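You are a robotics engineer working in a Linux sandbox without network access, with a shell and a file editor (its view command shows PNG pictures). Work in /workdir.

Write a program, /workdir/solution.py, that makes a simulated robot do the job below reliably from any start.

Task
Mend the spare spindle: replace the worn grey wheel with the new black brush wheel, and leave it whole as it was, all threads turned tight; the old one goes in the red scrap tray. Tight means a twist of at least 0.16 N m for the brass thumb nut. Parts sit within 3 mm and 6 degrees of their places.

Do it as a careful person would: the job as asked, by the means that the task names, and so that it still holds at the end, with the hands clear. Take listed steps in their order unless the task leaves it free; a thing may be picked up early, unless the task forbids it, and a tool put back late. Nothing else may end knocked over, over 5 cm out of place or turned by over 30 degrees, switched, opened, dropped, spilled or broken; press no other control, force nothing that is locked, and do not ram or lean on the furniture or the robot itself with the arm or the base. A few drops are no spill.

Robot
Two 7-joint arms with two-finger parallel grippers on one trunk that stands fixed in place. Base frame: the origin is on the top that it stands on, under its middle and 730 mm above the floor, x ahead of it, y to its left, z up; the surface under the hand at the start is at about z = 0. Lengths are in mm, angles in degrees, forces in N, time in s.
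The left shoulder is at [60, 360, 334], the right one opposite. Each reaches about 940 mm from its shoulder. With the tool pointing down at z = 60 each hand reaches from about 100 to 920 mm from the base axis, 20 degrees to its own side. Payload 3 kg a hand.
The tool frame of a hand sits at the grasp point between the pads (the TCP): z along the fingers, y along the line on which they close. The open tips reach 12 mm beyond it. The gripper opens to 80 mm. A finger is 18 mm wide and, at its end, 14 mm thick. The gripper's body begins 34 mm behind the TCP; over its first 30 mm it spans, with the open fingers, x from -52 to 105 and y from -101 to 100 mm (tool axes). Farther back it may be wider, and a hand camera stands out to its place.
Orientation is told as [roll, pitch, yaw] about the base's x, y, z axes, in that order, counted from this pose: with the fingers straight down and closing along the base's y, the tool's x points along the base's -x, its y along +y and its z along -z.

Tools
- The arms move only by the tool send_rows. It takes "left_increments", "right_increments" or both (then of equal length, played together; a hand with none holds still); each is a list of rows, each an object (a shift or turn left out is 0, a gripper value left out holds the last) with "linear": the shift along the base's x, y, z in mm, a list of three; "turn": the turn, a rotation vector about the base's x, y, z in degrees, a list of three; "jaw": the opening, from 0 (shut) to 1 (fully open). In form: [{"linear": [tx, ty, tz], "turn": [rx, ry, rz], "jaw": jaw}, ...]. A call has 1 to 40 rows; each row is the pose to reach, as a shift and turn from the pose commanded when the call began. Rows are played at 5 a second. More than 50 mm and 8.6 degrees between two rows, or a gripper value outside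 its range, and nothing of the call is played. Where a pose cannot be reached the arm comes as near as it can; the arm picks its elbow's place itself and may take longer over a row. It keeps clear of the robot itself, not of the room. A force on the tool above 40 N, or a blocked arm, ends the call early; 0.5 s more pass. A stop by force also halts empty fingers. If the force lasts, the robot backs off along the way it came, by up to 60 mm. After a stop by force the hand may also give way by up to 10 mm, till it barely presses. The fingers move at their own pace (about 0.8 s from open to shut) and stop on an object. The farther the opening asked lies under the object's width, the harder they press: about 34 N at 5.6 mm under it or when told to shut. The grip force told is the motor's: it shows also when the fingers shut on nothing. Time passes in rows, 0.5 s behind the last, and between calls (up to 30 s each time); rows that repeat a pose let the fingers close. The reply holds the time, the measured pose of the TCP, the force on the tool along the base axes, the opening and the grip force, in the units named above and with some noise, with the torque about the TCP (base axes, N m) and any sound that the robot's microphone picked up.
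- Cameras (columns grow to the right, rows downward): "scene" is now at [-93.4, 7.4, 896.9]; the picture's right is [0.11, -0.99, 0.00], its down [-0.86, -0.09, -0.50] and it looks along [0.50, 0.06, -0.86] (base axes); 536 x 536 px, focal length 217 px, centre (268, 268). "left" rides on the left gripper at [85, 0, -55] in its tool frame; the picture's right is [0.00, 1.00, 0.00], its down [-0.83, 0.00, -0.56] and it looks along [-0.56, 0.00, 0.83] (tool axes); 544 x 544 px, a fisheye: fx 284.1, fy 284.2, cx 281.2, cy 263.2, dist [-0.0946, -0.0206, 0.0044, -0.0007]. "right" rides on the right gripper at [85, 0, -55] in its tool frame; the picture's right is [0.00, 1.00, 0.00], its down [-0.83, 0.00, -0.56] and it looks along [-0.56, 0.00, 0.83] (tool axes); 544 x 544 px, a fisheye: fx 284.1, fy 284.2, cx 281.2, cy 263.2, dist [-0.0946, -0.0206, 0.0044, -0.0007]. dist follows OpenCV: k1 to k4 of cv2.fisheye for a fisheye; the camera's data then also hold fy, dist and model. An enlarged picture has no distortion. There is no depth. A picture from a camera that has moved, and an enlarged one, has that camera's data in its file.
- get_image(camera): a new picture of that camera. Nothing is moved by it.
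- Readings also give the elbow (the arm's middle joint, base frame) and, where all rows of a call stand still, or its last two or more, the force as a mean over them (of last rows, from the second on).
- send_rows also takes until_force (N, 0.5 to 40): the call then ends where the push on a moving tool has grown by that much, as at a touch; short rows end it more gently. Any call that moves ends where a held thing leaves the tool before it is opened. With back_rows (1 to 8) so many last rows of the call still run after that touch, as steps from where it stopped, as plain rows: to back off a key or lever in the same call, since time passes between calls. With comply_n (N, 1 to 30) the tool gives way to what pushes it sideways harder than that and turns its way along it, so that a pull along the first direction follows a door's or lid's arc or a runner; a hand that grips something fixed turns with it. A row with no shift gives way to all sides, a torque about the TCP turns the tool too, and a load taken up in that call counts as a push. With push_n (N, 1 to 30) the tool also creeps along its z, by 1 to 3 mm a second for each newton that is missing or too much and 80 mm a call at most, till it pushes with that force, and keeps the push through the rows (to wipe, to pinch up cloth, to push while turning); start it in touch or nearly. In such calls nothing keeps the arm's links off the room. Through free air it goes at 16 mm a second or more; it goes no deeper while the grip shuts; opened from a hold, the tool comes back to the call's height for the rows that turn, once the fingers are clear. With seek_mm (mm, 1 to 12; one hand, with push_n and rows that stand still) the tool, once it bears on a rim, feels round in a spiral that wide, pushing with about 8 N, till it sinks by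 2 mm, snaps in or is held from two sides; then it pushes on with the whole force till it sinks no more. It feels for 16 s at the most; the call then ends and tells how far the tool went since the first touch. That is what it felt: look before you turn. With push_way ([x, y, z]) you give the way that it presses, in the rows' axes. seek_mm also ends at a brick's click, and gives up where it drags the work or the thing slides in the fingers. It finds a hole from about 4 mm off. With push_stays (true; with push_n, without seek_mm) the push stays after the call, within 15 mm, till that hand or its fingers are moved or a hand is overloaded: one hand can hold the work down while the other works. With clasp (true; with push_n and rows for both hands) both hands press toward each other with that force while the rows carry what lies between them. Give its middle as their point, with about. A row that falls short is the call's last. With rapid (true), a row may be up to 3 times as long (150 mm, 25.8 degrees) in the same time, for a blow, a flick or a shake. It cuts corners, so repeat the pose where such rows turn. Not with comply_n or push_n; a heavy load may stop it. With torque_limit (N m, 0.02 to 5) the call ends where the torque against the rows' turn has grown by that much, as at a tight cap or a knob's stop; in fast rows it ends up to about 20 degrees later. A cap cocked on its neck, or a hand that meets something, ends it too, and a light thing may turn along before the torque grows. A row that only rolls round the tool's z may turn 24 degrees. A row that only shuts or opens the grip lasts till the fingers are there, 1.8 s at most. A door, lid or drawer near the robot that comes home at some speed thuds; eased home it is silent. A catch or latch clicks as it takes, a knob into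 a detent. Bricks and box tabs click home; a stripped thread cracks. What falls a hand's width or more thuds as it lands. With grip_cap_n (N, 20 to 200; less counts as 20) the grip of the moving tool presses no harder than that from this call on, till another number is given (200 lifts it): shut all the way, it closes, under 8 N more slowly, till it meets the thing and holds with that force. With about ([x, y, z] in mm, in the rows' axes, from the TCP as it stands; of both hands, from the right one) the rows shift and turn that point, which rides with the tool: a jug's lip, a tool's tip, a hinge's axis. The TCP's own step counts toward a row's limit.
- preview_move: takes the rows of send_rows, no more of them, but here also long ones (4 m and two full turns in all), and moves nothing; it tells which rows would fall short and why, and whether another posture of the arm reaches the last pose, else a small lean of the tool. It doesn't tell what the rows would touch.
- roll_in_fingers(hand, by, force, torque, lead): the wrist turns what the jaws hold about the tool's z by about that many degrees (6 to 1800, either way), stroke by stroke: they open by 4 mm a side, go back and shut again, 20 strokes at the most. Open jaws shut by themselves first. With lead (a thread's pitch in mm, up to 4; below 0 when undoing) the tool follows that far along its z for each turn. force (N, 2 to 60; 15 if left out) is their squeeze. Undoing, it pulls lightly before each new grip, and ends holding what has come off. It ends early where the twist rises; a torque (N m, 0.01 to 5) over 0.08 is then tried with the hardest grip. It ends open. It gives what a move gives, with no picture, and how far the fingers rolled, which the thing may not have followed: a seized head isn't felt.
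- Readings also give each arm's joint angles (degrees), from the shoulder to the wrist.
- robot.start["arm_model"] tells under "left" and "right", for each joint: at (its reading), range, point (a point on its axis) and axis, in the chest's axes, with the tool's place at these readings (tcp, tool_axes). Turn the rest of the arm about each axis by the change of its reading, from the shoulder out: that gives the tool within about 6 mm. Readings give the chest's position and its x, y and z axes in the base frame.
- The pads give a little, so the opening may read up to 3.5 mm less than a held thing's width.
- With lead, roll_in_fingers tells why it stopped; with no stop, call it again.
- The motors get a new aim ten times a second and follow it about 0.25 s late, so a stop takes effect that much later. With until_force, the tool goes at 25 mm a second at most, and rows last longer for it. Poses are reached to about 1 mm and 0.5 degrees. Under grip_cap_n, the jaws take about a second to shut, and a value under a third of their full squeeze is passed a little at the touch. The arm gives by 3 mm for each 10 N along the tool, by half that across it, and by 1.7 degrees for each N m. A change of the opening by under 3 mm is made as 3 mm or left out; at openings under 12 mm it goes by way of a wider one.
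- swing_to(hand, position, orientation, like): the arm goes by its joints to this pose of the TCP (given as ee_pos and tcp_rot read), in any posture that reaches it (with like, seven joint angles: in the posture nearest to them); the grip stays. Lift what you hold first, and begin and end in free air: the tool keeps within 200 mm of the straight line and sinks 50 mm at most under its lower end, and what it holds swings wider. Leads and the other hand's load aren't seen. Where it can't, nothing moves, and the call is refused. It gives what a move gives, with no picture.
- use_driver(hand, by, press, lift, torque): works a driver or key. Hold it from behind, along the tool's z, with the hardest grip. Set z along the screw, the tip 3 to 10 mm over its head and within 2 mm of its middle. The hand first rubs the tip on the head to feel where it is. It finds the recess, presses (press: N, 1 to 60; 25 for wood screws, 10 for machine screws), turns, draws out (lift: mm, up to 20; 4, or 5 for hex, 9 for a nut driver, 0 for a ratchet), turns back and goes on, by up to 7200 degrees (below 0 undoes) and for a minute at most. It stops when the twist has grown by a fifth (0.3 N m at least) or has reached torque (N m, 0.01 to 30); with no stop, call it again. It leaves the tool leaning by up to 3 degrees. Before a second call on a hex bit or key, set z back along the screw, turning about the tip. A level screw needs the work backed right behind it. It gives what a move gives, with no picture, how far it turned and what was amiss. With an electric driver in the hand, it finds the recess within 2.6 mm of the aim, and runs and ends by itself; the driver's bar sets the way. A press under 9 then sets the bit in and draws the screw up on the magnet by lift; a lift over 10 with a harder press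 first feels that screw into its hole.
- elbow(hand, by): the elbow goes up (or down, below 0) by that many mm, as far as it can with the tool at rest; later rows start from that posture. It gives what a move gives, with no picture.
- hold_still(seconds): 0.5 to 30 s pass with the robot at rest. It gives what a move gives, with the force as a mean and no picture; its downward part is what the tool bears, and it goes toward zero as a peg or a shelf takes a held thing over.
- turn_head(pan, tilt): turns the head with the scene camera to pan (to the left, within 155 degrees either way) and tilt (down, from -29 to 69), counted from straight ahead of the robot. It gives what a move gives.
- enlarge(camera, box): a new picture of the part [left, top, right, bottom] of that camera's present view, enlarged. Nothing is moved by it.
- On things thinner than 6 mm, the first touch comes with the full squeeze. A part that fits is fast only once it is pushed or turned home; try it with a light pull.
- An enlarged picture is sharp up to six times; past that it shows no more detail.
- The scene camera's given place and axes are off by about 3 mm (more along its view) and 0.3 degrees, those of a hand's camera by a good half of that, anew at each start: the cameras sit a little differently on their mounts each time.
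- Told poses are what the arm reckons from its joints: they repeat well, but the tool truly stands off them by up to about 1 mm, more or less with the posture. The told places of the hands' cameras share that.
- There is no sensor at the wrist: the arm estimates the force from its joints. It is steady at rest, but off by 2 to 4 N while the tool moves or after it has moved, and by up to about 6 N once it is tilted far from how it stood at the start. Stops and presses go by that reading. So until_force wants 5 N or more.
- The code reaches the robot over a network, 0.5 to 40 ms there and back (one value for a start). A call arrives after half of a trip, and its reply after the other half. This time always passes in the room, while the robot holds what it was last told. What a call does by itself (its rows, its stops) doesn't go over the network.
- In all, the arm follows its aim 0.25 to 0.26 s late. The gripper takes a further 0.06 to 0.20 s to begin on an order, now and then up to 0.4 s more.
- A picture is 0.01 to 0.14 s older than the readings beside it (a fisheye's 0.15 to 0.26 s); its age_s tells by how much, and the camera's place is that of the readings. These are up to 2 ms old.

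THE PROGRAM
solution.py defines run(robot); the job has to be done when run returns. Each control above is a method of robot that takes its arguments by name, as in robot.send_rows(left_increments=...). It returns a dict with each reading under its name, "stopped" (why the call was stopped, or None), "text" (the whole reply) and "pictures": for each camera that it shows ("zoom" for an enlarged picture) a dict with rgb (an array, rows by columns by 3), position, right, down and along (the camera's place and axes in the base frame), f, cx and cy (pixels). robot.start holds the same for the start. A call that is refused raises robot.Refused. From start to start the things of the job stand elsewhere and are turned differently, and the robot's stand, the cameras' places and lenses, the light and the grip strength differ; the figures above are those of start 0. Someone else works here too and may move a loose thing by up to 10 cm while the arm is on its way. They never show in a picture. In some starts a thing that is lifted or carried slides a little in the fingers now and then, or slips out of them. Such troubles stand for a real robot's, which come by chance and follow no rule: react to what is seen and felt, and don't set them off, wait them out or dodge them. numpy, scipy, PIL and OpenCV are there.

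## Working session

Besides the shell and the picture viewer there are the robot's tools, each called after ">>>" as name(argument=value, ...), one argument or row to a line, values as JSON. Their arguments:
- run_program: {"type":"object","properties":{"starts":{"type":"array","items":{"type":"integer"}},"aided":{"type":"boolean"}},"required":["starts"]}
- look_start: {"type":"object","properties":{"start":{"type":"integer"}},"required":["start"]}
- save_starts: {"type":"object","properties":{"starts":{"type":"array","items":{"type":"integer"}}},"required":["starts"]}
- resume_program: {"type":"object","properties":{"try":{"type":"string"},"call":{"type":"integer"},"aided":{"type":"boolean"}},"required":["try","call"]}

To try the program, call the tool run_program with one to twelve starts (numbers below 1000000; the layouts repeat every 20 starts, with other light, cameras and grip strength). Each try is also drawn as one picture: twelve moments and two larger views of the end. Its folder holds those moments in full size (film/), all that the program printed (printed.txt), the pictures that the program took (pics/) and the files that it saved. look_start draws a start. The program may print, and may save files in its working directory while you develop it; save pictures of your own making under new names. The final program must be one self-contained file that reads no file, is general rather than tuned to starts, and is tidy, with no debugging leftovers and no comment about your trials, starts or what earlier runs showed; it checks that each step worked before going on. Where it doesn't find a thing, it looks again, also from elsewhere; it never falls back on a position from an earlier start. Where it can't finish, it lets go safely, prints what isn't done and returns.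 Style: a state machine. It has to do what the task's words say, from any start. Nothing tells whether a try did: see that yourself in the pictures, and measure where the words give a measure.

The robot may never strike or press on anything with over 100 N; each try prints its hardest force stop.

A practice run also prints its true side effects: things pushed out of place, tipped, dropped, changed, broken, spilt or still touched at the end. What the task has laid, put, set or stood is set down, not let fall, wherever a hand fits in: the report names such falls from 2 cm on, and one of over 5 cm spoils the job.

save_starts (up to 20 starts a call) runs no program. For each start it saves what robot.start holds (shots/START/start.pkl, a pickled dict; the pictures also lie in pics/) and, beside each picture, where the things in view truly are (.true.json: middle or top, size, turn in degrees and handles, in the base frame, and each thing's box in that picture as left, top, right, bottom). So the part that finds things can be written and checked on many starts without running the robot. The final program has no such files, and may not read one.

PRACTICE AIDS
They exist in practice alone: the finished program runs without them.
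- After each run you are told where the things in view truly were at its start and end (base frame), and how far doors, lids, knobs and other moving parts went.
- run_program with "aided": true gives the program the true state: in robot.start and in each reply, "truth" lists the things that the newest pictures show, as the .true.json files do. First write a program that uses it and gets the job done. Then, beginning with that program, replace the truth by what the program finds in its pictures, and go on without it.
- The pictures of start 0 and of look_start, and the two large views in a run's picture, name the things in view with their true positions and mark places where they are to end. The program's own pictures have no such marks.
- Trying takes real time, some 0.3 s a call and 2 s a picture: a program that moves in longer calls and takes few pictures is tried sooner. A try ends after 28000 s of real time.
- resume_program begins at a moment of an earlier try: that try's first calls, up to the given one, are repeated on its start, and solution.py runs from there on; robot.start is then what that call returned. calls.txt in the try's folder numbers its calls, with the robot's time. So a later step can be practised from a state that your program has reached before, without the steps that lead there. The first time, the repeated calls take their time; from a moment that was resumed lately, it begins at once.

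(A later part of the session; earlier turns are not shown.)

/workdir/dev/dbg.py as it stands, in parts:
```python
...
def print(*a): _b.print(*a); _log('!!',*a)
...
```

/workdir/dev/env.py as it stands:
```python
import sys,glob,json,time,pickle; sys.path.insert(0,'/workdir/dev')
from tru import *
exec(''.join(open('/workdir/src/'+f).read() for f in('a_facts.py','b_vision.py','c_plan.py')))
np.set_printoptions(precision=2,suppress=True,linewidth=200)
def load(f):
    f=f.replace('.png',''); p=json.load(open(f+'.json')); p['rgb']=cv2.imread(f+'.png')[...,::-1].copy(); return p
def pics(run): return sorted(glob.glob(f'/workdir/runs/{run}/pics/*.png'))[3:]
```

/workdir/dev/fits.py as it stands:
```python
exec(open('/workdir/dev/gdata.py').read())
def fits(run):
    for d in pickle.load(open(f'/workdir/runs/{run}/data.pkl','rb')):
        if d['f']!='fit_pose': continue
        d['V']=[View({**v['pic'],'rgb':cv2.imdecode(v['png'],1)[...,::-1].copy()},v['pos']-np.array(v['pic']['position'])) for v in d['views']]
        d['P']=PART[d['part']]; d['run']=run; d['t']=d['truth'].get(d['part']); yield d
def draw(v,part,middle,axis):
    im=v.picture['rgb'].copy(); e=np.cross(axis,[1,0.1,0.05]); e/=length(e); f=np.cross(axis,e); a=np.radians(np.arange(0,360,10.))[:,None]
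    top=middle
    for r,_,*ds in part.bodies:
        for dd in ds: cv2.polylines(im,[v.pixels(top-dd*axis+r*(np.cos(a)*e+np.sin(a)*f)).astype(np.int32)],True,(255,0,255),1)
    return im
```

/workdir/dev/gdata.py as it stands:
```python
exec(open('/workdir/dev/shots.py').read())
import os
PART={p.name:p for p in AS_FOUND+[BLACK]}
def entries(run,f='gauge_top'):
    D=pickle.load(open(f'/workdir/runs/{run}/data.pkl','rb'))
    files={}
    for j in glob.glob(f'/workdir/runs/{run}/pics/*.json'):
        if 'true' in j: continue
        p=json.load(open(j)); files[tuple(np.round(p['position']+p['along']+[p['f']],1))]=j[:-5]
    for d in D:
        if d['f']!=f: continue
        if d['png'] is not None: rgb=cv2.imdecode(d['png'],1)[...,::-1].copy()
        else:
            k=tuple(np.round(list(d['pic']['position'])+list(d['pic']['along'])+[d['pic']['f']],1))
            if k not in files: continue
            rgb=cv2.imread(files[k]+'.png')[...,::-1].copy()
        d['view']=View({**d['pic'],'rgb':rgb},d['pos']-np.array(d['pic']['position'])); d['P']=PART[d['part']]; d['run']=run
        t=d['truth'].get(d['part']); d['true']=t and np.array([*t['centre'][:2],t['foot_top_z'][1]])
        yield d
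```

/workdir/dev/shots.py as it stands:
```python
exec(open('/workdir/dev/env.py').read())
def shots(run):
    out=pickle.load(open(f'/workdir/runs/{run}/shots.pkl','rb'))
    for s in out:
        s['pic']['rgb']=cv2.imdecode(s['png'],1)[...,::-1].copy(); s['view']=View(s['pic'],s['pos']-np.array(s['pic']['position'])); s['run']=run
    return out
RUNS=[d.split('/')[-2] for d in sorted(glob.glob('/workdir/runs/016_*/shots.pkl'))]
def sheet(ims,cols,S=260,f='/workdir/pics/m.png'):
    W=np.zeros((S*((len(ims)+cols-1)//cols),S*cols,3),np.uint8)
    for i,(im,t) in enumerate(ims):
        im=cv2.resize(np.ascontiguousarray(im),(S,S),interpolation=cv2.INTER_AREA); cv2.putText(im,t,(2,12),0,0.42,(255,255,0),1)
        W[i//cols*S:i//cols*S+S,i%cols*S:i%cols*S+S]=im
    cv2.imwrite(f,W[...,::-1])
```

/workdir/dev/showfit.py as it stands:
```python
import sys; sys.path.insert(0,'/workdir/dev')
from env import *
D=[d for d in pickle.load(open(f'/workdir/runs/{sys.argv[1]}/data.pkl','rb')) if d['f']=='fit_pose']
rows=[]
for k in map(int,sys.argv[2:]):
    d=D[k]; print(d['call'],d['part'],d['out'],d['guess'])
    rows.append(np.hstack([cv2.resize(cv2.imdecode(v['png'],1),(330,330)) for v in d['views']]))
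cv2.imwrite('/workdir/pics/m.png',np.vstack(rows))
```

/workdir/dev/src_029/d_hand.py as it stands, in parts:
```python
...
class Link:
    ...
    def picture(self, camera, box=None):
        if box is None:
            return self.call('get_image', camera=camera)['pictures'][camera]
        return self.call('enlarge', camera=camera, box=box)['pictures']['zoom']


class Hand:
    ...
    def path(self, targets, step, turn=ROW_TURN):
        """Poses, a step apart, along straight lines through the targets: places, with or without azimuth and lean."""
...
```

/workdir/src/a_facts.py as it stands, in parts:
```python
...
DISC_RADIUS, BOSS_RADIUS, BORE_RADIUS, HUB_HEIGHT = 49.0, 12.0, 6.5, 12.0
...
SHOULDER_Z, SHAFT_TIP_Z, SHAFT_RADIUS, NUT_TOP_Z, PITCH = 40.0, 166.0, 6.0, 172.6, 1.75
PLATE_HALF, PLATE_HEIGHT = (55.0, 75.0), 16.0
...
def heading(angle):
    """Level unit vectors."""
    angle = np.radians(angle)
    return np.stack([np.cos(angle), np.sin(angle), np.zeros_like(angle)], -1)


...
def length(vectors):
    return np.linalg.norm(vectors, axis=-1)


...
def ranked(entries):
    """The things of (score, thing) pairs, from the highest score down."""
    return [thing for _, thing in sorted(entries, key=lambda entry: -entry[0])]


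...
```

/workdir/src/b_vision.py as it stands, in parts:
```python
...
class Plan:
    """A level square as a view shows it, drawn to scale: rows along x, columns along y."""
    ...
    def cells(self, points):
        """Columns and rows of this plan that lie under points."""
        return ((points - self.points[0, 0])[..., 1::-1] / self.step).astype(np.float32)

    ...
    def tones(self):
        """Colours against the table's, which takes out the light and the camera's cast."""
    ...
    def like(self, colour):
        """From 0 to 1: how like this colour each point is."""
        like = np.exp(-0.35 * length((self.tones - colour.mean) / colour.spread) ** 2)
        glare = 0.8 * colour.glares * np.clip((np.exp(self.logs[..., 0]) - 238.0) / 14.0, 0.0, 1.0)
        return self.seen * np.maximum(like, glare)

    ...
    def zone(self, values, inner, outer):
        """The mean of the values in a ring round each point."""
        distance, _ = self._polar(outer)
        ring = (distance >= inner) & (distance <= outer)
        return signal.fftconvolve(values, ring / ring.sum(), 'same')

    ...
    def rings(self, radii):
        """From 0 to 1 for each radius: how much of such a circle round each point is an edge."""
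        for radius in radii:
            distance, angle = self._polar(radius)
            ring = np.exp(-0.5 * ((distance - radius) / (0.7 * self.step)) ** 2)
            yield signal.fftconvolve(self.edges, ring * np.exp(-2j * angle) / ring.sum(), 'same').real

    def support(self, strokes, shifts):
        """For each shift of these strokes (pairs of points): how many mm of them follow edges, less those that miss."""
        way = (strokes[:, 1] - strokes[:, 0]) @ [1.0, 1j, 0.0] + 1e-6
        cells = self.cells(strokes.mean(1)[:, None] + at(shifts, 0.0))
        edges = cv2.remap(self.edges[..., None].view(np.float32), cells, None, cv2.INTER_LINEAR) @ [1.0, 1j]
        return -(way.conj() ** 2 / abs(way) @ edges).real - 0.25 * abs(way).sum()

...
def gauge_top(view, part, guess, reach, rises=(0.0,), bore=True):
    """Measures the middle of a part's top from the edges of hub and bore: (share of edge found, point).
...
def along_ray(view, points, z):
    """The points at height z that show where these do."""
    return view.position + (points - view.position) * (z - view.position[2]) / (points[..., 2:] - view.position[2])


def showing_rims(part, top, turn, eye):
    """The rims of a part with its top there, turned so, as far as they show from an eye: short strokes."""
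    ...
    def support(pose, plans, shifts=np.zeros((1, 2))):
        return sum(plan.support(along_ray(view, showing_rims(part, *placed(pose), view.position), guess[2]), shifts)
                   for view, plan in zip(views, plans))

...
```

```bash
cd /workdir; cat > dev/tseat.py <<'E'
exec(open('/workdir/dev/gdata.py').read())
ims=[]
for run in sorted(glob.glob('/workdir/runs/03[0-9]_start*')):
    run=os.path.basename(run)
    if not os.path.exists(f'/workdir/runs/{run}/data.pkl'): continue
    for d in entries(run,'spot_part'):
        if d['state']=='search' and d['args'][0]==55.0 and d['true'] is not None:
            P=d['P']; v=d['view']; c=d['centre']; 
            seated=length(d['true']-c)<6
            if not seated: continue
            plan=Plan(v,c,55+P.radius+25,0.7); o,b=plan.rings((P.hub,BORE_RADIUS)); col=plan.zone(plan.like(P.hub_colour),BORE_RADIUS+2,P.hub-2)
            i,j=np.round(plan.cells(d['out'][1])[::-1]).astype(int)
            g=gauge_top(v,P,c,4.0,(0,3,6,9),False)
            print(run,d['call'],P.name,'%.2f'%d['out'][0],'o %.2f b %.2f col %.2f'%(o[i,j],b[i,j],col[i,j]),plan.tones[i+14,j],plan.tones[i-14,j],'gauge %.2f'%g[0],g[1]-d['true'])
            ims.append(cv2.resize(v.picture['rgb'][...,::-1],(300,300)))
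while len(ims)%4: ims.append(np.zeros_like(ims[0]))
cv2.imwrite('/workdir/pics/m.png',np.vstack([np.hstack(ims[k:k+4]) for k in range(0,min(len(ims),16),4)]))
E
python3 dev/tseat.py
```

```text
033_start243 256 black brush wheel 0.77 o 0.96 b 0.27 col 0.72 [0.11 0.15 0.5 ] [ 0.31 -0.16  0.13] gauge 1.00 [0.61 0.4  0.83]
033_start246 303 red spacer 0.49 o 0.86 b 0.53 col 0.63 [0.13 0.13 0.28] [ 0.79  0.11 -0.45] gauge 1.00 [ 0.12 -0.3   0.06]
033_start254 419 clamp flange 0.52 o 0.67 b 0.74 col 0.80 [ 0.16  0.08 -0.83] [0.12 0.14 0.52] gauge 0.89 [ 0.43 -0.45  4.85]
033_start257 398 brown brush wheel 0.53 o 0.92 b 0.17 col 0.37 [ 0.16  0.08 -0.7 ] [ 0.36 -0.24 -0.38] gauge 1.00 [ 0.37 -0.33  1.37]
033_start258 210 brown brush wheel 0.71 o 0.91 b 0.27 col 0.65 [0.12 0.14 0.5 ] [ 0.36 -0.18 -0.09] gauge 1.00 [ 0.11 -0.3   0.06]
034_start262 217 brown brush wheel 0.76 o 0.94 b 0.28 col 0.73 [0.11 0.15 0.47] [ 0.34 -0.17  0.03] gauge 1.00 [ 0.33 -0.09  0.78]
034_start264 242 calico mop 0.78 o 0.84 b 0.80 col 0.74 [ 0.33 -0.17 -0.4 ] [ 0.32 -0.14 -0.03] gauge 0.96 [-0.59 -0.67  0.24]
034_start267 297 black brush wheel 0.63 o 0.98 b 0.23 col 0.53 [ 0.14  0.05 -0.21] [ 0.31 -0.08 -0.18] gauge 1.00 [-1.09 -0.37  1.34]
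034_start267 375 red spacer 0.45 o 0.70 b 0.40 col 0.64 [ 0.39  0.07 -0.51] [ 0.61  0.13 -0.45] gauge 1.00 [-0.28 -0.32 -0.59]
034_start267 457 red spacer 0.46 o 0.74 b 0.41 col 0.63 [ 0.4   0.06 -0.61] [ 0.58  0.1  -0.47] gauge 1.00 [-0.29  0.05 -0.45]
034_start268 251 red spacer 0.36 o 0.83 b 0.44 col 0.27 [ 0.13  0.11 -0.24] [ 0.87  0.08 -0.97] gauge 0.93 [-0.1   0.23 -0.41]
034_start268 407 red spacer 0.33 o 0.89 b 0.22 col 0.23 [ 0.12  0.1  -0.28] [ 0.99  0.08 -1.13] gauge 0.92 [-0.18  0.15 -0.2 ]
034_start268 417 red spacer 0.34 o 0.88 b 0.35 col 0.23 [ 0.13  0.11 -0.27] [ 0.95  0.07 -1.09] gauge 0.99 [-0.25  0.15  0.06]
034_start268 589 red spacer 0.33 o 0.89 b 0.41 col 0.20 [ 0.13  0.11 -0.38] [ 0.98  0.05 -1.11] gauge 0.96 [-0.3   0.4  -0.01]
034_start270 377 black brush wheel 0.73 o 0.98 b 0.26 col 0.66 [0.11 0.13 0.65] [ 0.3  -0.15  0.11] gauge 1.00 [-1.63 -0.78  1.65]
034_start270 387 black brush wheel 0.18 o 0.54 b 0.35 col 0.05 [ 0.15  0.12 -1.38] [-0.01  0.08 -0.36] gauge 1.00 [-1.68 -0.79  1.88]
034_start272 217 brown brush wheel 0.56 o 0.91 b 0.18 col 0.40 [0.12 0.12 0.35] [ 0.33 -0.17 -0.4 ] gauge 0.99 [-0.45  0.23  1.46]
034_start272 366 red spacer 0.37 o 0.85 b 0.53 col 0.28 [0.12 0.11 0.23] [ 0.76  0.09 -0.8 ] gauge 0.99 [-0.6   0.43  0.42]
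034_start272 457 red spacer 0.37 o 0.84 b 0.50 col 0.28 [0.12 0.12 0.27] [ 0.76  0.09 -0.82] gauge 1.00 [-0.55  0.43  0.64]
034_start272 467 red spacer 0.37 o 0.85 b 0.49 col 0.28 [0.11 0.12 0.28] [ 0.76  0.1  -0.81] gauge 1.00 [-0.58  0.45  0.65]
034_start272 562 red spacer 0.37 o 0.84 b 0.50 col 0.28 [0.12 0.12 0.26] [ 0.75  0.09 -0.78] gauge 1.00 [-0.31  0.32  0.54]
034_start279 254 black brush wheel 0.70 o 0.98 b 0.27 col 0.63 [0.14 0.1  0.23] [ 0.33 -0.15  0.  ] gauge 0.99 [ 0.04 -0.74  2.14]
```

View /workdir/pics/m.png

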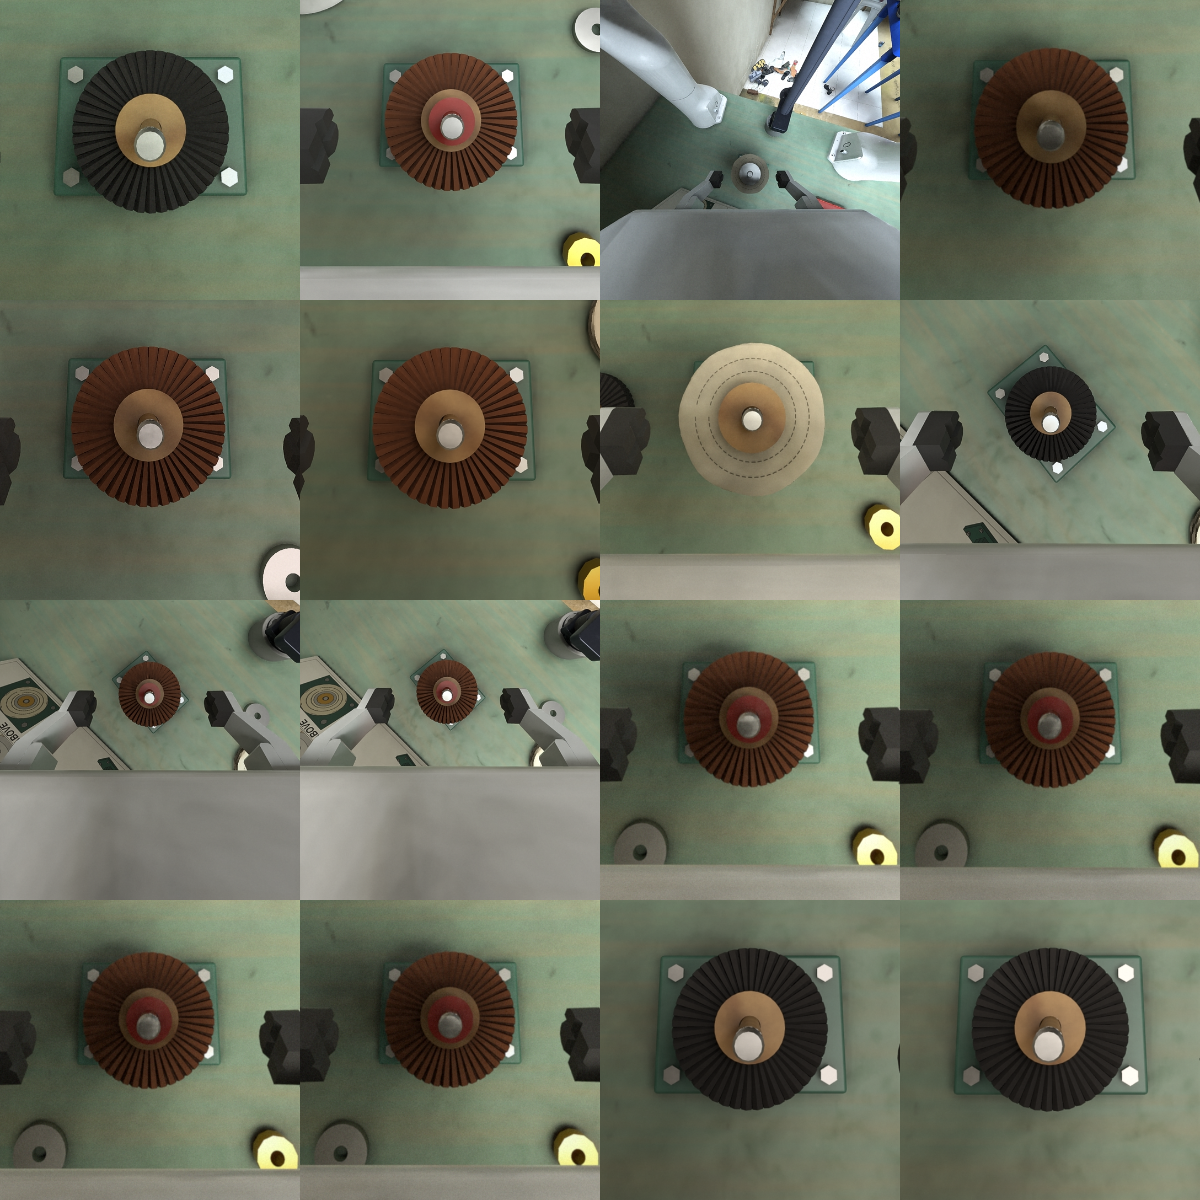

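```bash
cd /workdir; cat > dev/tred.py <<'E'
exec(open('/workdir/dev/gdata.py').read())
R={}
for run in sorted(glob.glob('/workdir/runs/03[1-9]_start*')+glob.glob('/workdir/runs/028_start*')):
    run=os.path.basename(run)
    if not os.path.exists(f'/workdir/runs/{run}/data.pkl'): continue
    seen=set()
    for d in entries(run,'spot_part'):
        P=d['P']; t=d['truth'].get(d['part'])
        if d['true'] is None or t['tilt']>3 or length(d['true']-d['out'][1])>6 or d['call'] in seen: continue
        seen.add(d['call'])
        v=d['view']; plan=Plan(v,d['centre'],d['args'][0]+P.radius+25,0.7)
        r=length(plan.points[...,:2]-d['out'][1][:2])
        m=(r>9)&(r<P.hub-2)
        R.setdefault(P.name,[]).append((*np.median(plan.tones[m],0),d['out'][0]))
        if P.disc_colour:
            m=(r>29)&(r<42); R.setdefault(P.name+' disc',[]).append((*np.median(plan.tones[m],0),d['out'][0]))
for k,v in R.items():
    v=np.array(v); print(k,len(v)); print(np.quantile(v,[0,0.05,0.5,0.95,1],0).T)
E
python3 dev/tred.py; awk '/forced slip red spacer r 301/{f=1} f' runs/034_start279/log.txt | grep -v 'send\|swin' | head -24 | cut -c1-200; python3 dev/showfit.py 034_start279 2 3
```

```text
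brass thumb nut 65
[[ 0.04  0.08  0.33  0.38  0.4 ]
 [-1.08 -0.85 -0.78 -0.1   0.18]
 [-0.54 -0.14  0.33  0.67  0.86]
 [ 0.61  0.81  0.96  0.97  0.98]]
clamp flange 79
[[ 0.05  0.07  0.11  0.14  0.16]
 [ 0.07  0.11  0.15  0.23  0.24]
 [-0.46  0.13  0.54  0.86  1.11]
 [ 0.52  0.87  0.96  0.99  0.99]]
calico mop 71
[[ 0.27  0.29  0.33  0.37  0.39]
 [-0.28 -0.26 -0.18 -0.11 -0.1 ]
 [-0.17 -0.08  0.19  0.3   0.34]
 [ 0.78  0.8   0.91  0.94  0.94]]
calico mop disc 71
[[0.14 0.15 0.16 0.17 0.17]
 [0.02 0.02 0.03 0.04 0.05]
 [0.19 0.27 0.4  0.51 0.54]
 [0.78 0.8  0.91 0.94 0.94]]
red spacer 93
[[ 0.53  0.59  0.72  0.95  1.04]
 [-0.04  0.05  0.09  0.11  0.12]
 [-1.18 -1.14 -0.3  -0.1  -0.04]
 [ 0.33  0.37  0.95  0.97  0.98]]
brown brush wheel 73
[[ 0.29  0.3   0.33  0.37  0.38]
 [-0.25 -0.22 -0.18 -0.12 -0.11]
 [-0.55 -0.11  0.19  0.29  0.36]
 [ 0.53  0.8   0.93  0.96  0.98]]
brown brush wheel disc 73
[[ 0.56  0.56  0.58  0.62  0.66]
 [-0.31 -0.26 -0.2  -0.18 -0.16]
 [-1.2  -1.02 -0.79 -0.68 -0.64]
 [ 0.53  0.8   0.93  0.96  0.98]]
worn grey wheel 67
[[ 0.14  0.14  0.16  0.17  0.18]
 [ 0.03  0.06  0.08  0.1   0.1 ]
 [-1.11 -0.97 -0.49 -0.35 -0.13]
 [ 0.19  0.46  0.87  0.92  0.92]]
worn grey wheel disc 67
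[[ 0.14  0.15  0.16  0.17  0.18]
 [ 0.05  0.06  0.07  0.08  0.08]
 [-1.05 -0.92 -0.57 -0.44 -0.35]
 [ 0.19  0.46  0.87  0.92  0.92]]
black brush wheel 74
[[-0.01  0.3   0.34  0.37  0.38]
 [-0.3  -0.29 -0.22 -0.13  0.01]
 [-0.12  0.01  0.23  0.31  0.37]
 [ 0.63  0.79  0.94  0.96  0.97]]
black brush wheel disc 74
[[ 0.01  0.13  0.14  0.16  0.17]
 [-0.02  0.09  0.12  0.13  0.14]
 [-1.34 -1.31 -1.09 -0.97  0.01]
 [ 0.63  0.79  0.94  0.96  0.97]]
!! pick_up: forced slip red spacer r 301 z 133
== recover red spacer t=429 call 314
!! TRUTH red spacer [186.0, 150.0, 8.0] tilt 0 [0.0, 16.0] hand [187.4 139.1 219. ]
== search red spacer t=432 call 318
    spot_part #321 red spacer 0.96 [187.4 150.2  16. ] err [1.4 0.2 0. ] tilt 0 0.0s
    spot_part #321 red spacer 0.96 [185.7 149.6  32. ] err [-0.3 -0.4 16. ] tilt 0 0.0s
== examine red spacer t=435 call 321
    spot_patch #329 red spacer 0.95 [182.6 147.8   7.5] err [-3.4 -2.2 -8.5] tilt 0 0.2s
!! fit_pose #339 red spacer 0.49 [188.2 149.3   3.7] tilt 2 bearing 152 true ([186.0, 150.0, 8.0], 0)
!! examine: that is not the red spacer
== recover red spacer t=455 call 339
!! TRUTH red spacer [186.0, 150.0, 8.0] tilt 0 [0.0, 16.0] hand [263.3  28.7 220.5]
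== search red spacer t=458 call 341
    spot_part #344 red spacer 0.32 [312.5 121.2  16. ] err [126.5 -28.8   0. ] tilt 0 0.1s
    spot_part #344 red spacer 0.31 [307.8 114.3  32. ] err [121.8 -35.7  16. ] tilt 0 0.1s
    spot_patch #344 red spacer 0.17 [193.8 160.6   7.5] err [ 7.8 10.6 -8.5] tilt 0 0.3s
    spot_part #353 red spacer 0.32 [314. 119.  16.] err [128. -31.   0.] tilt 0 0.5s
    spot_part #353 red spacer 0.32 [305.8 116.8  32. ] err [119.8 -33.2  16. ] tilt 0 0.5s
    spot_patch #353 red spacer 0.19 [ 546.  -457.6    7.5] err [ 360.  -607.6   -8.5] tilt 0 1.6s
    spot_part #354 red spacer 0.31 [314.  118.4  16. ] err [128.  -31.6   0. ] tilt 0 0.5s
    spot_part #354 red spacer 0.31 [306.9 117.2  32. ] err [120.9 -32.8  16. ] tilt 0 0.5s
    spot_patch #354 red spacer 0.16 [368.4 480.8   7.5] err [182.4 330.8  -8.5] tilt 0 1.7s
    spot_part #355 red spacer 0.17 [ 443.4 -406.3   16. ] err [ 257.4 -556.3    0. ] tilt 0 0.4s
    spot_part #355 red spacer 0.18 [ 430.7 -349.1   32. ] err [ 244.7 -499.1   16. ] tilt 0 0.4s
339 red spacer (np.float64(0.48538877885418863), array([188.05, 149.45,  11.74]), array([-0.03,  0.01,  1.  ])) [182.6  147.78   7.5 ]
457 red spacer (np.float64(0.7633064882836161), array([187.76, 149.16,  12.66]), array([0.28, 0.18, 0.94])) [181.66 147.5    7.5 ]
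```

View /workdir/pics/m.png

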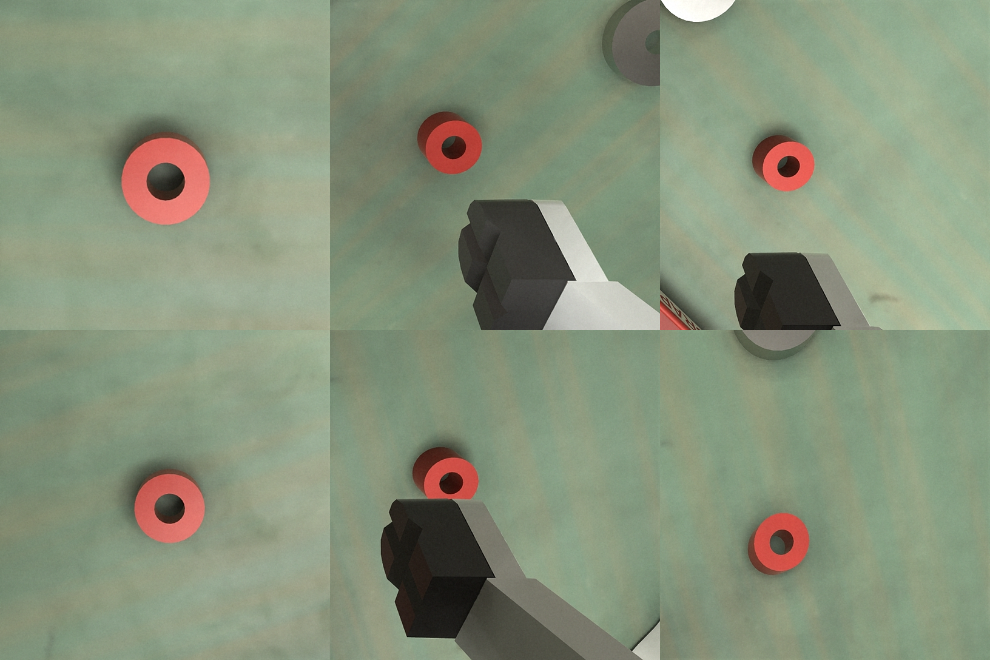

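```bash
cd /workdir; cat dev/tfit3.py; grep -n 'swin\|send' runs/034_start279/log.txt | awk -F'#' '{split($2,a," "); if (a[1]>321 && a[1]<339) print}' | cut -c1-110; ls runs | sed 's/_.*//' | uniq -c | tail -12
```

```text
exec(open('/workdir/dev/gdata.py').read())
R=sum((pickle.load(open(f'/tmp/fit{k}.pkl','rb')) for k in(0,1)),[])
print(len(R),'mean time',np.mean([r[-1] for r in R]))
def ok(P,t,x):
    tilt=length(x[3:]); tilt=tilt if tilt<=180 else 360-tilt; tt=t['tilt']
    if P.reversible: tilt,tt=min(tilt,180-tilt),min(tt,180-tt)
    return abs(tilt-tt)<15 and length(x[:3]-t['centre'])<6
rules={'top8':lambda o:[e for e in o if e[0]<8],'c1':lambda o:[e for e in o if e[2]<=1],'c2':lambda o:[e for e in o if e[2]<=2],'c3':lambda o:[e for e in o if e[2]<=3],'top4+c1':lambda o:[e for e in o if e[2]<=1 or e[0]<4],'all':lambda o:o}
for n,f in rules.items():
    good=bad=miss=fp=0; L=[]
    for run,call,part,g,t,out,_ in R:
        P=PART[part]; e=max(f(out),key=lambda e:e[4]); near=length(g[:2]-t['centre'][:2])<max(25,P.radius)
        if not near: fp+=e[4]>0.55 and not ok(P,t,e[5]); continue
        if e[4]<0.55: miss+=1; L.append('m %s#%d %s %.2f'%(run[:3]+run[9:],call,part[-5:],e[4]))
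        elif ok(P,t,e[5]): good+=1
        else: bad+=1; L.append('B %s#%d %s %.2f t%d/%d'%(run[:3]+run[9:],call,part[-5:],e[4],length(e[5][3:]),t['tilt']))
    print(n,'good',good,'bad',bad,'miss',miss,'fp',fp, L if n in('top8','c2','all') else '')
for run,call,part,g,t,out,_ in R:
    P=PART[part]; e=max(rules['c2'](out),key=lambda e:e[4]); near=length(g[:2]-t['centre'][:2])<max(25,P.radius)
    if not near or (e[4]>0.55 and not ok(P,t,e[5])) or e[4]<0.7: print(run,call,part[-6:],'%.2f'%e[4],e[5][:3].round(),length(e[5][3:]).round(),t['centre'],t['tilt'])
276:  #323 437s send l  p [186.7, 139.2, 339.4] F [-0.5, 1.7, 0.7] w 53.6 ff 0.0  
277:  #324 439s swin l  p [309.7, 360.7, 693.4] F [-0.3, 1.1, 0.7] w 53.6 ff 0.0 ('q', [0, -48, 0, 108, 0, 105
278:  #325 442s swin r  p [188.3, 150.4, 339.8] F [0.3, 1.1, 0.4] w 80.2 ff 0.0 ('q', [62, 1, 7, 116, 23, 73, 
279:  #327 443s send r  p [189.0, 150.2, 219.6] F [0.4, 1.1, 1.1] w 80.2 ff 0.0  
281:  #333 450s send r  p [301.2, 189.3, 220.4] F [0.5, -0.5, 0.6] w 80.2 ff 0.1  
282:  #337 454s send r  p [263.3, 28.6, 220.8] F [-2.6, 1.6, 1.9] w 80.2 ff 0.1  
      1 018
      2 019
      6 020
     12 026
      4 027
     12 028
     10 029
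      1 030
      1 031
      1 032
     10 033
     12 034
```

```bash
cd /workdir; cat > dev/tfit4.py <<'E'
import sys
exec(open('/workdir/dev/fits.py').read())
def fit_all(views, part, guess, floors):
    coarse, fine = ([Plan(view, guess, 2.0 * part.radius + 20.0, part.radius / cells) for view in views] for cells in (16.0, 45.0))
    def placed(pose):
        turn = Rotation.from_rotvec([*pose[3:], 0.0], degrees=True).as_matrix()
        return pose[:3] + turn[:, 2] * part.height / 2, turn
    def sup(pose, plans, shifts):
        return np.array([plan.support(along_ray(view, showing_rims(part, *placed(pose), view.position), guess[2]), shifts) for view, plan in zip(views, plans)])
    Z=np.zeros((1,2)); t=np.linspace(-2,2,9); PL=np.array(list(itertools.product(t,t))); t=np.linspace(-1.5,1.5,5); P5=np.array(list(itertools.product(t,t)))
    def refine(pose, plans, play=Z):
        corners = pose + plans[0].step * np.vstack([np.zeros(5), np.diag([1.0, 1.0, 2.0, *[90.0 / part.radius] * 2])])
        return optimize.minimize(lambda trial: -sup(trial, plans, play).max(1).sum(), pose, method='Nelder-Mead', options={'initial_simplex': corners, 'maxfev': 150})
    ticks = np.linspace(-0.75, 0.75, 21) * part.radius
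    shifts, hopefuls = np.array(list(itertools.product(ticks, ticks))), []
    for tilt in np.arange(0.0, 91.0 if part.reversible else 181.0, 22.5):
        sine, cosine, found = np.sin(np.radians(tilt)), np.cos(np.radians(tilt)), []
        z = max(radius * sine + (depth - part.height / 2) * cosine for radius, _, *depths in part.bodies for depth in depths)
        for floor, way in itertools.product(floors, np.linspace(0.0, 360.0, int(24 * sine) + 1, endpoint=False)):
            pose = np.r_[guess[:2], floor + z, tilt * heading(way)[:2]]
            scores = sup(pose, coarse, shifts).sum(0)
            found.append((scores.max(), pose + np.r_[shifts[scores.argmax()], 0.0, 0.0, 0.0]))
        hopefuls += ranked(found)[:2]
    n=len(views)*2*np.pi*part.radius; out=[]
    for pose in hopefuls:
        c=refine(pose,coarse).x; a=refine(c,fine); 
        out.append(dict(A=(-a.fun/n,a.x),C=(sup(a.x,fine,PL).max(1).sum()/n,a.x),E=(sup(c,fine,PL).max(1).sum()/n,c)))
    return out
k=int(sys.argv[1]); R=[]; i=0
for run in sorted(glob.glob('/workdir/runs/0[23][0-9]_start*')):
    run=os.path.basename(run)
    if run<'027' or not os.path.exists(f'/workdir/runs/{run}/data.pkl'): continue
    for d in fits(run):
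        i+=1
        if i%2!=k or d['t'] is None: continue
        g=d['guess']; floors=(0.0,PLATE_HEIGHT) if g[2]<SHOULDER_Z else {g[2]-d['P'].height,SHAFT_TIP_Z-2}
        R.append((run,d['call'],d['part'],g,d['t'],fit_all(d['V'],d['P'],g,floors)))
pickle.dump(R,open(f'/tmp/fit4{k}.pkl','wb'))
E
export OMP_NUM_THREADS=1 OPENBLAS_NUM_THREADS=1; time (python3 dev/tfit4.py 0 & python3 dev/tfit4.py 1; wait)
```

```text
real	8m50.917s
user	16m50.741s
sys	0m2.661s
```

```bash
cd /workdir; cat > dev/tfit5.py <<'E'
exec(open('/workdir/dev/gdata.py').read())
R=sum((pickle.load(open(f'/tmp/fit4{k}.pkl','rb')) for k in(0,1)),[])
print(len(R))
def ok(P,t,x):
    tilt=length(x[3:]); tilt=tilt if tilt<=180 else 360-tilt; tt=t['tilt']
    if P.reversible: tilt,tt=min(tilt,180-tilt),min(tt,180-tt)
    return abs(tilt-tt)<15 and length(x[:3]-t['centre'])<7
for n in 'ACE':
    G={};B=[];Fp=[]
    for run,call,part,g,t,out in R:
        P=PART[part]; s,x=max((o[n] for o in out),key=lambda e:e[0]); near=length(g[:2]-t['centre'][:2])<max(25,P.radius)
        tag='%s#%d %s %.2f'%(run[:3]+run[9:],call,part[-5:],s)
        if ok(P,t,x): G.setdefault(bool(P.disc_colour),[]).append(round(s,2))
        elif near: B.append(tag+' t%d/%d'%(length(x[3:]),t['tilt']))
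        elif s<1.3: Fp.append(tag)
    print(n,{k:(len(v),sorted(map(float,v))[:7]) for k,v in G.items()}); print(' bad',B); print(' far',Fp)
E
python3 dev/tfit5.py
```

```text
203
A {False: (106, [0.49, 0.64, 0.64, 0.84, 0.84, 0.87, 0.88]), True: (65, [0.39, 0.44, 0.59, 0.64, 0.64, 0.67, 0.7])}
 bad ['034279#457 pacer 0.76 t19/0']
 far ['028214#139 lange 0.37', '029221#137 lange 0.30', '029221#188 lange 0.51', '029221#232 lange 0.25', '029223#283 wheel 1.15', '029223#353 wheel 0.69', '033240#591 b nut 0.09', '033241#180 b nut 0.27', '033252#402 lange 0.40', '034268#315 pacer 0.36', '034268#497 pacer 0.54', '034275#495 o mop 0.18', '029221#159 lange 0.35', '029221#210 lange 0.21', '029223#243 wheel 0.79', '029223#318 wheel 0.67', '029223#482 wheel 1.22', '029229#565 o mop 0.11', '029238#178 pacer 0.01', '033240#705 b nut 0.07', '034268#281 pacer 0.33', '034268#464 pacer 0.68']
C {False: (107, [0.64, 0.84, 0.89, 0.9, 0.92, 0.93, 0.93]), True: (65, [0.4, 0.46, 0.63, 0.65, 0.66, 0.7, 0.7])}
 bad []
 far ['028214#139 lange 0.39', '029221#137 lange 0.30', '029221#188 lange 0.56', '029221#232 lange 0.27', '029223#283 wheel 1.28', '029223#353 wheel 0.72', '033240#591 b nut 0.13', '033241#180 b nut 0.28', '033252#402 lange 0.41', '034268#315 pacer 0.37', '034268#497 pacer 0.55', '034275#495 o mop 0.19', '029221#159 lange 0.40', '029221#210 lange 0.22', '029223#243 wheel 0.80', '029223#318 wheel 0.68', '029229#565 o mop 0.15', '029238#178 pacer 0.03', '033240#705 b nut 0.15', '034268#281 pacer 0.38', '034268#464 pacer 0.69']
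E {False: (104, [0.63, 0.73, 0.74, 0.77, 0.86, 0.91, 0.92]), True: (65, [0.37, 0.46, 0.6, 0.65, 0.67, 0.69, 0.7])}
 bad ['029225#403 lange 0.93 t4/175', '029225#443 lange 0.93 t7/175', '029225#523 lange 0.92 t6/175']
 far ['028214#139 lange 0.34', '029221#137 lange 0.28', '029221#188 lange 0.55', '029221#232 lange 0.26', '029223#353 wheel 0.76', '033240#591 b nut 0.12', '033241#180 b nut 0.26', '033252#402 lange 0.40', '034268#315 pacer 0.36', '034268#497 pacer 0.55', '034275#495 o mop 0.14', '029221#159 lange 0.41', '029221#210 lange 0.23', '029223#243 wheel 0.76', '029223#318 wheel 0.66', '029229#565 o mop 0.15', '029238#178 pacer 0.02', '033240#705 b nut 0.11', '034268#281 pacer 0.37', '034268#464 pacer 0.66']
```

```bash
cd /workdir; ls runs/034_start267 | head -20; tail -5 runs/034_start267/printed.txt; tail -3 runs/034_start267/calls.txt; grep -l -r "dropped" runs/03[34]_start*/*.txt 2>/dev/null | head
```

```text
calls.txt
data.pkl
film
film.png
log.txt
pics
printed.txt
solution.py
park: forced slip brown brush wheel r 169 z 211
scrap: forced slip worn grey wheel r 343 z 220
put_on: forced slip black brush wheel r 3 z 201
put_on: forced slip red spacer r 2 z 185
The spindle is mended.
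618 880.1 s preview_move
619 881.4 s send_rows
620 883.7 s swing_to
```

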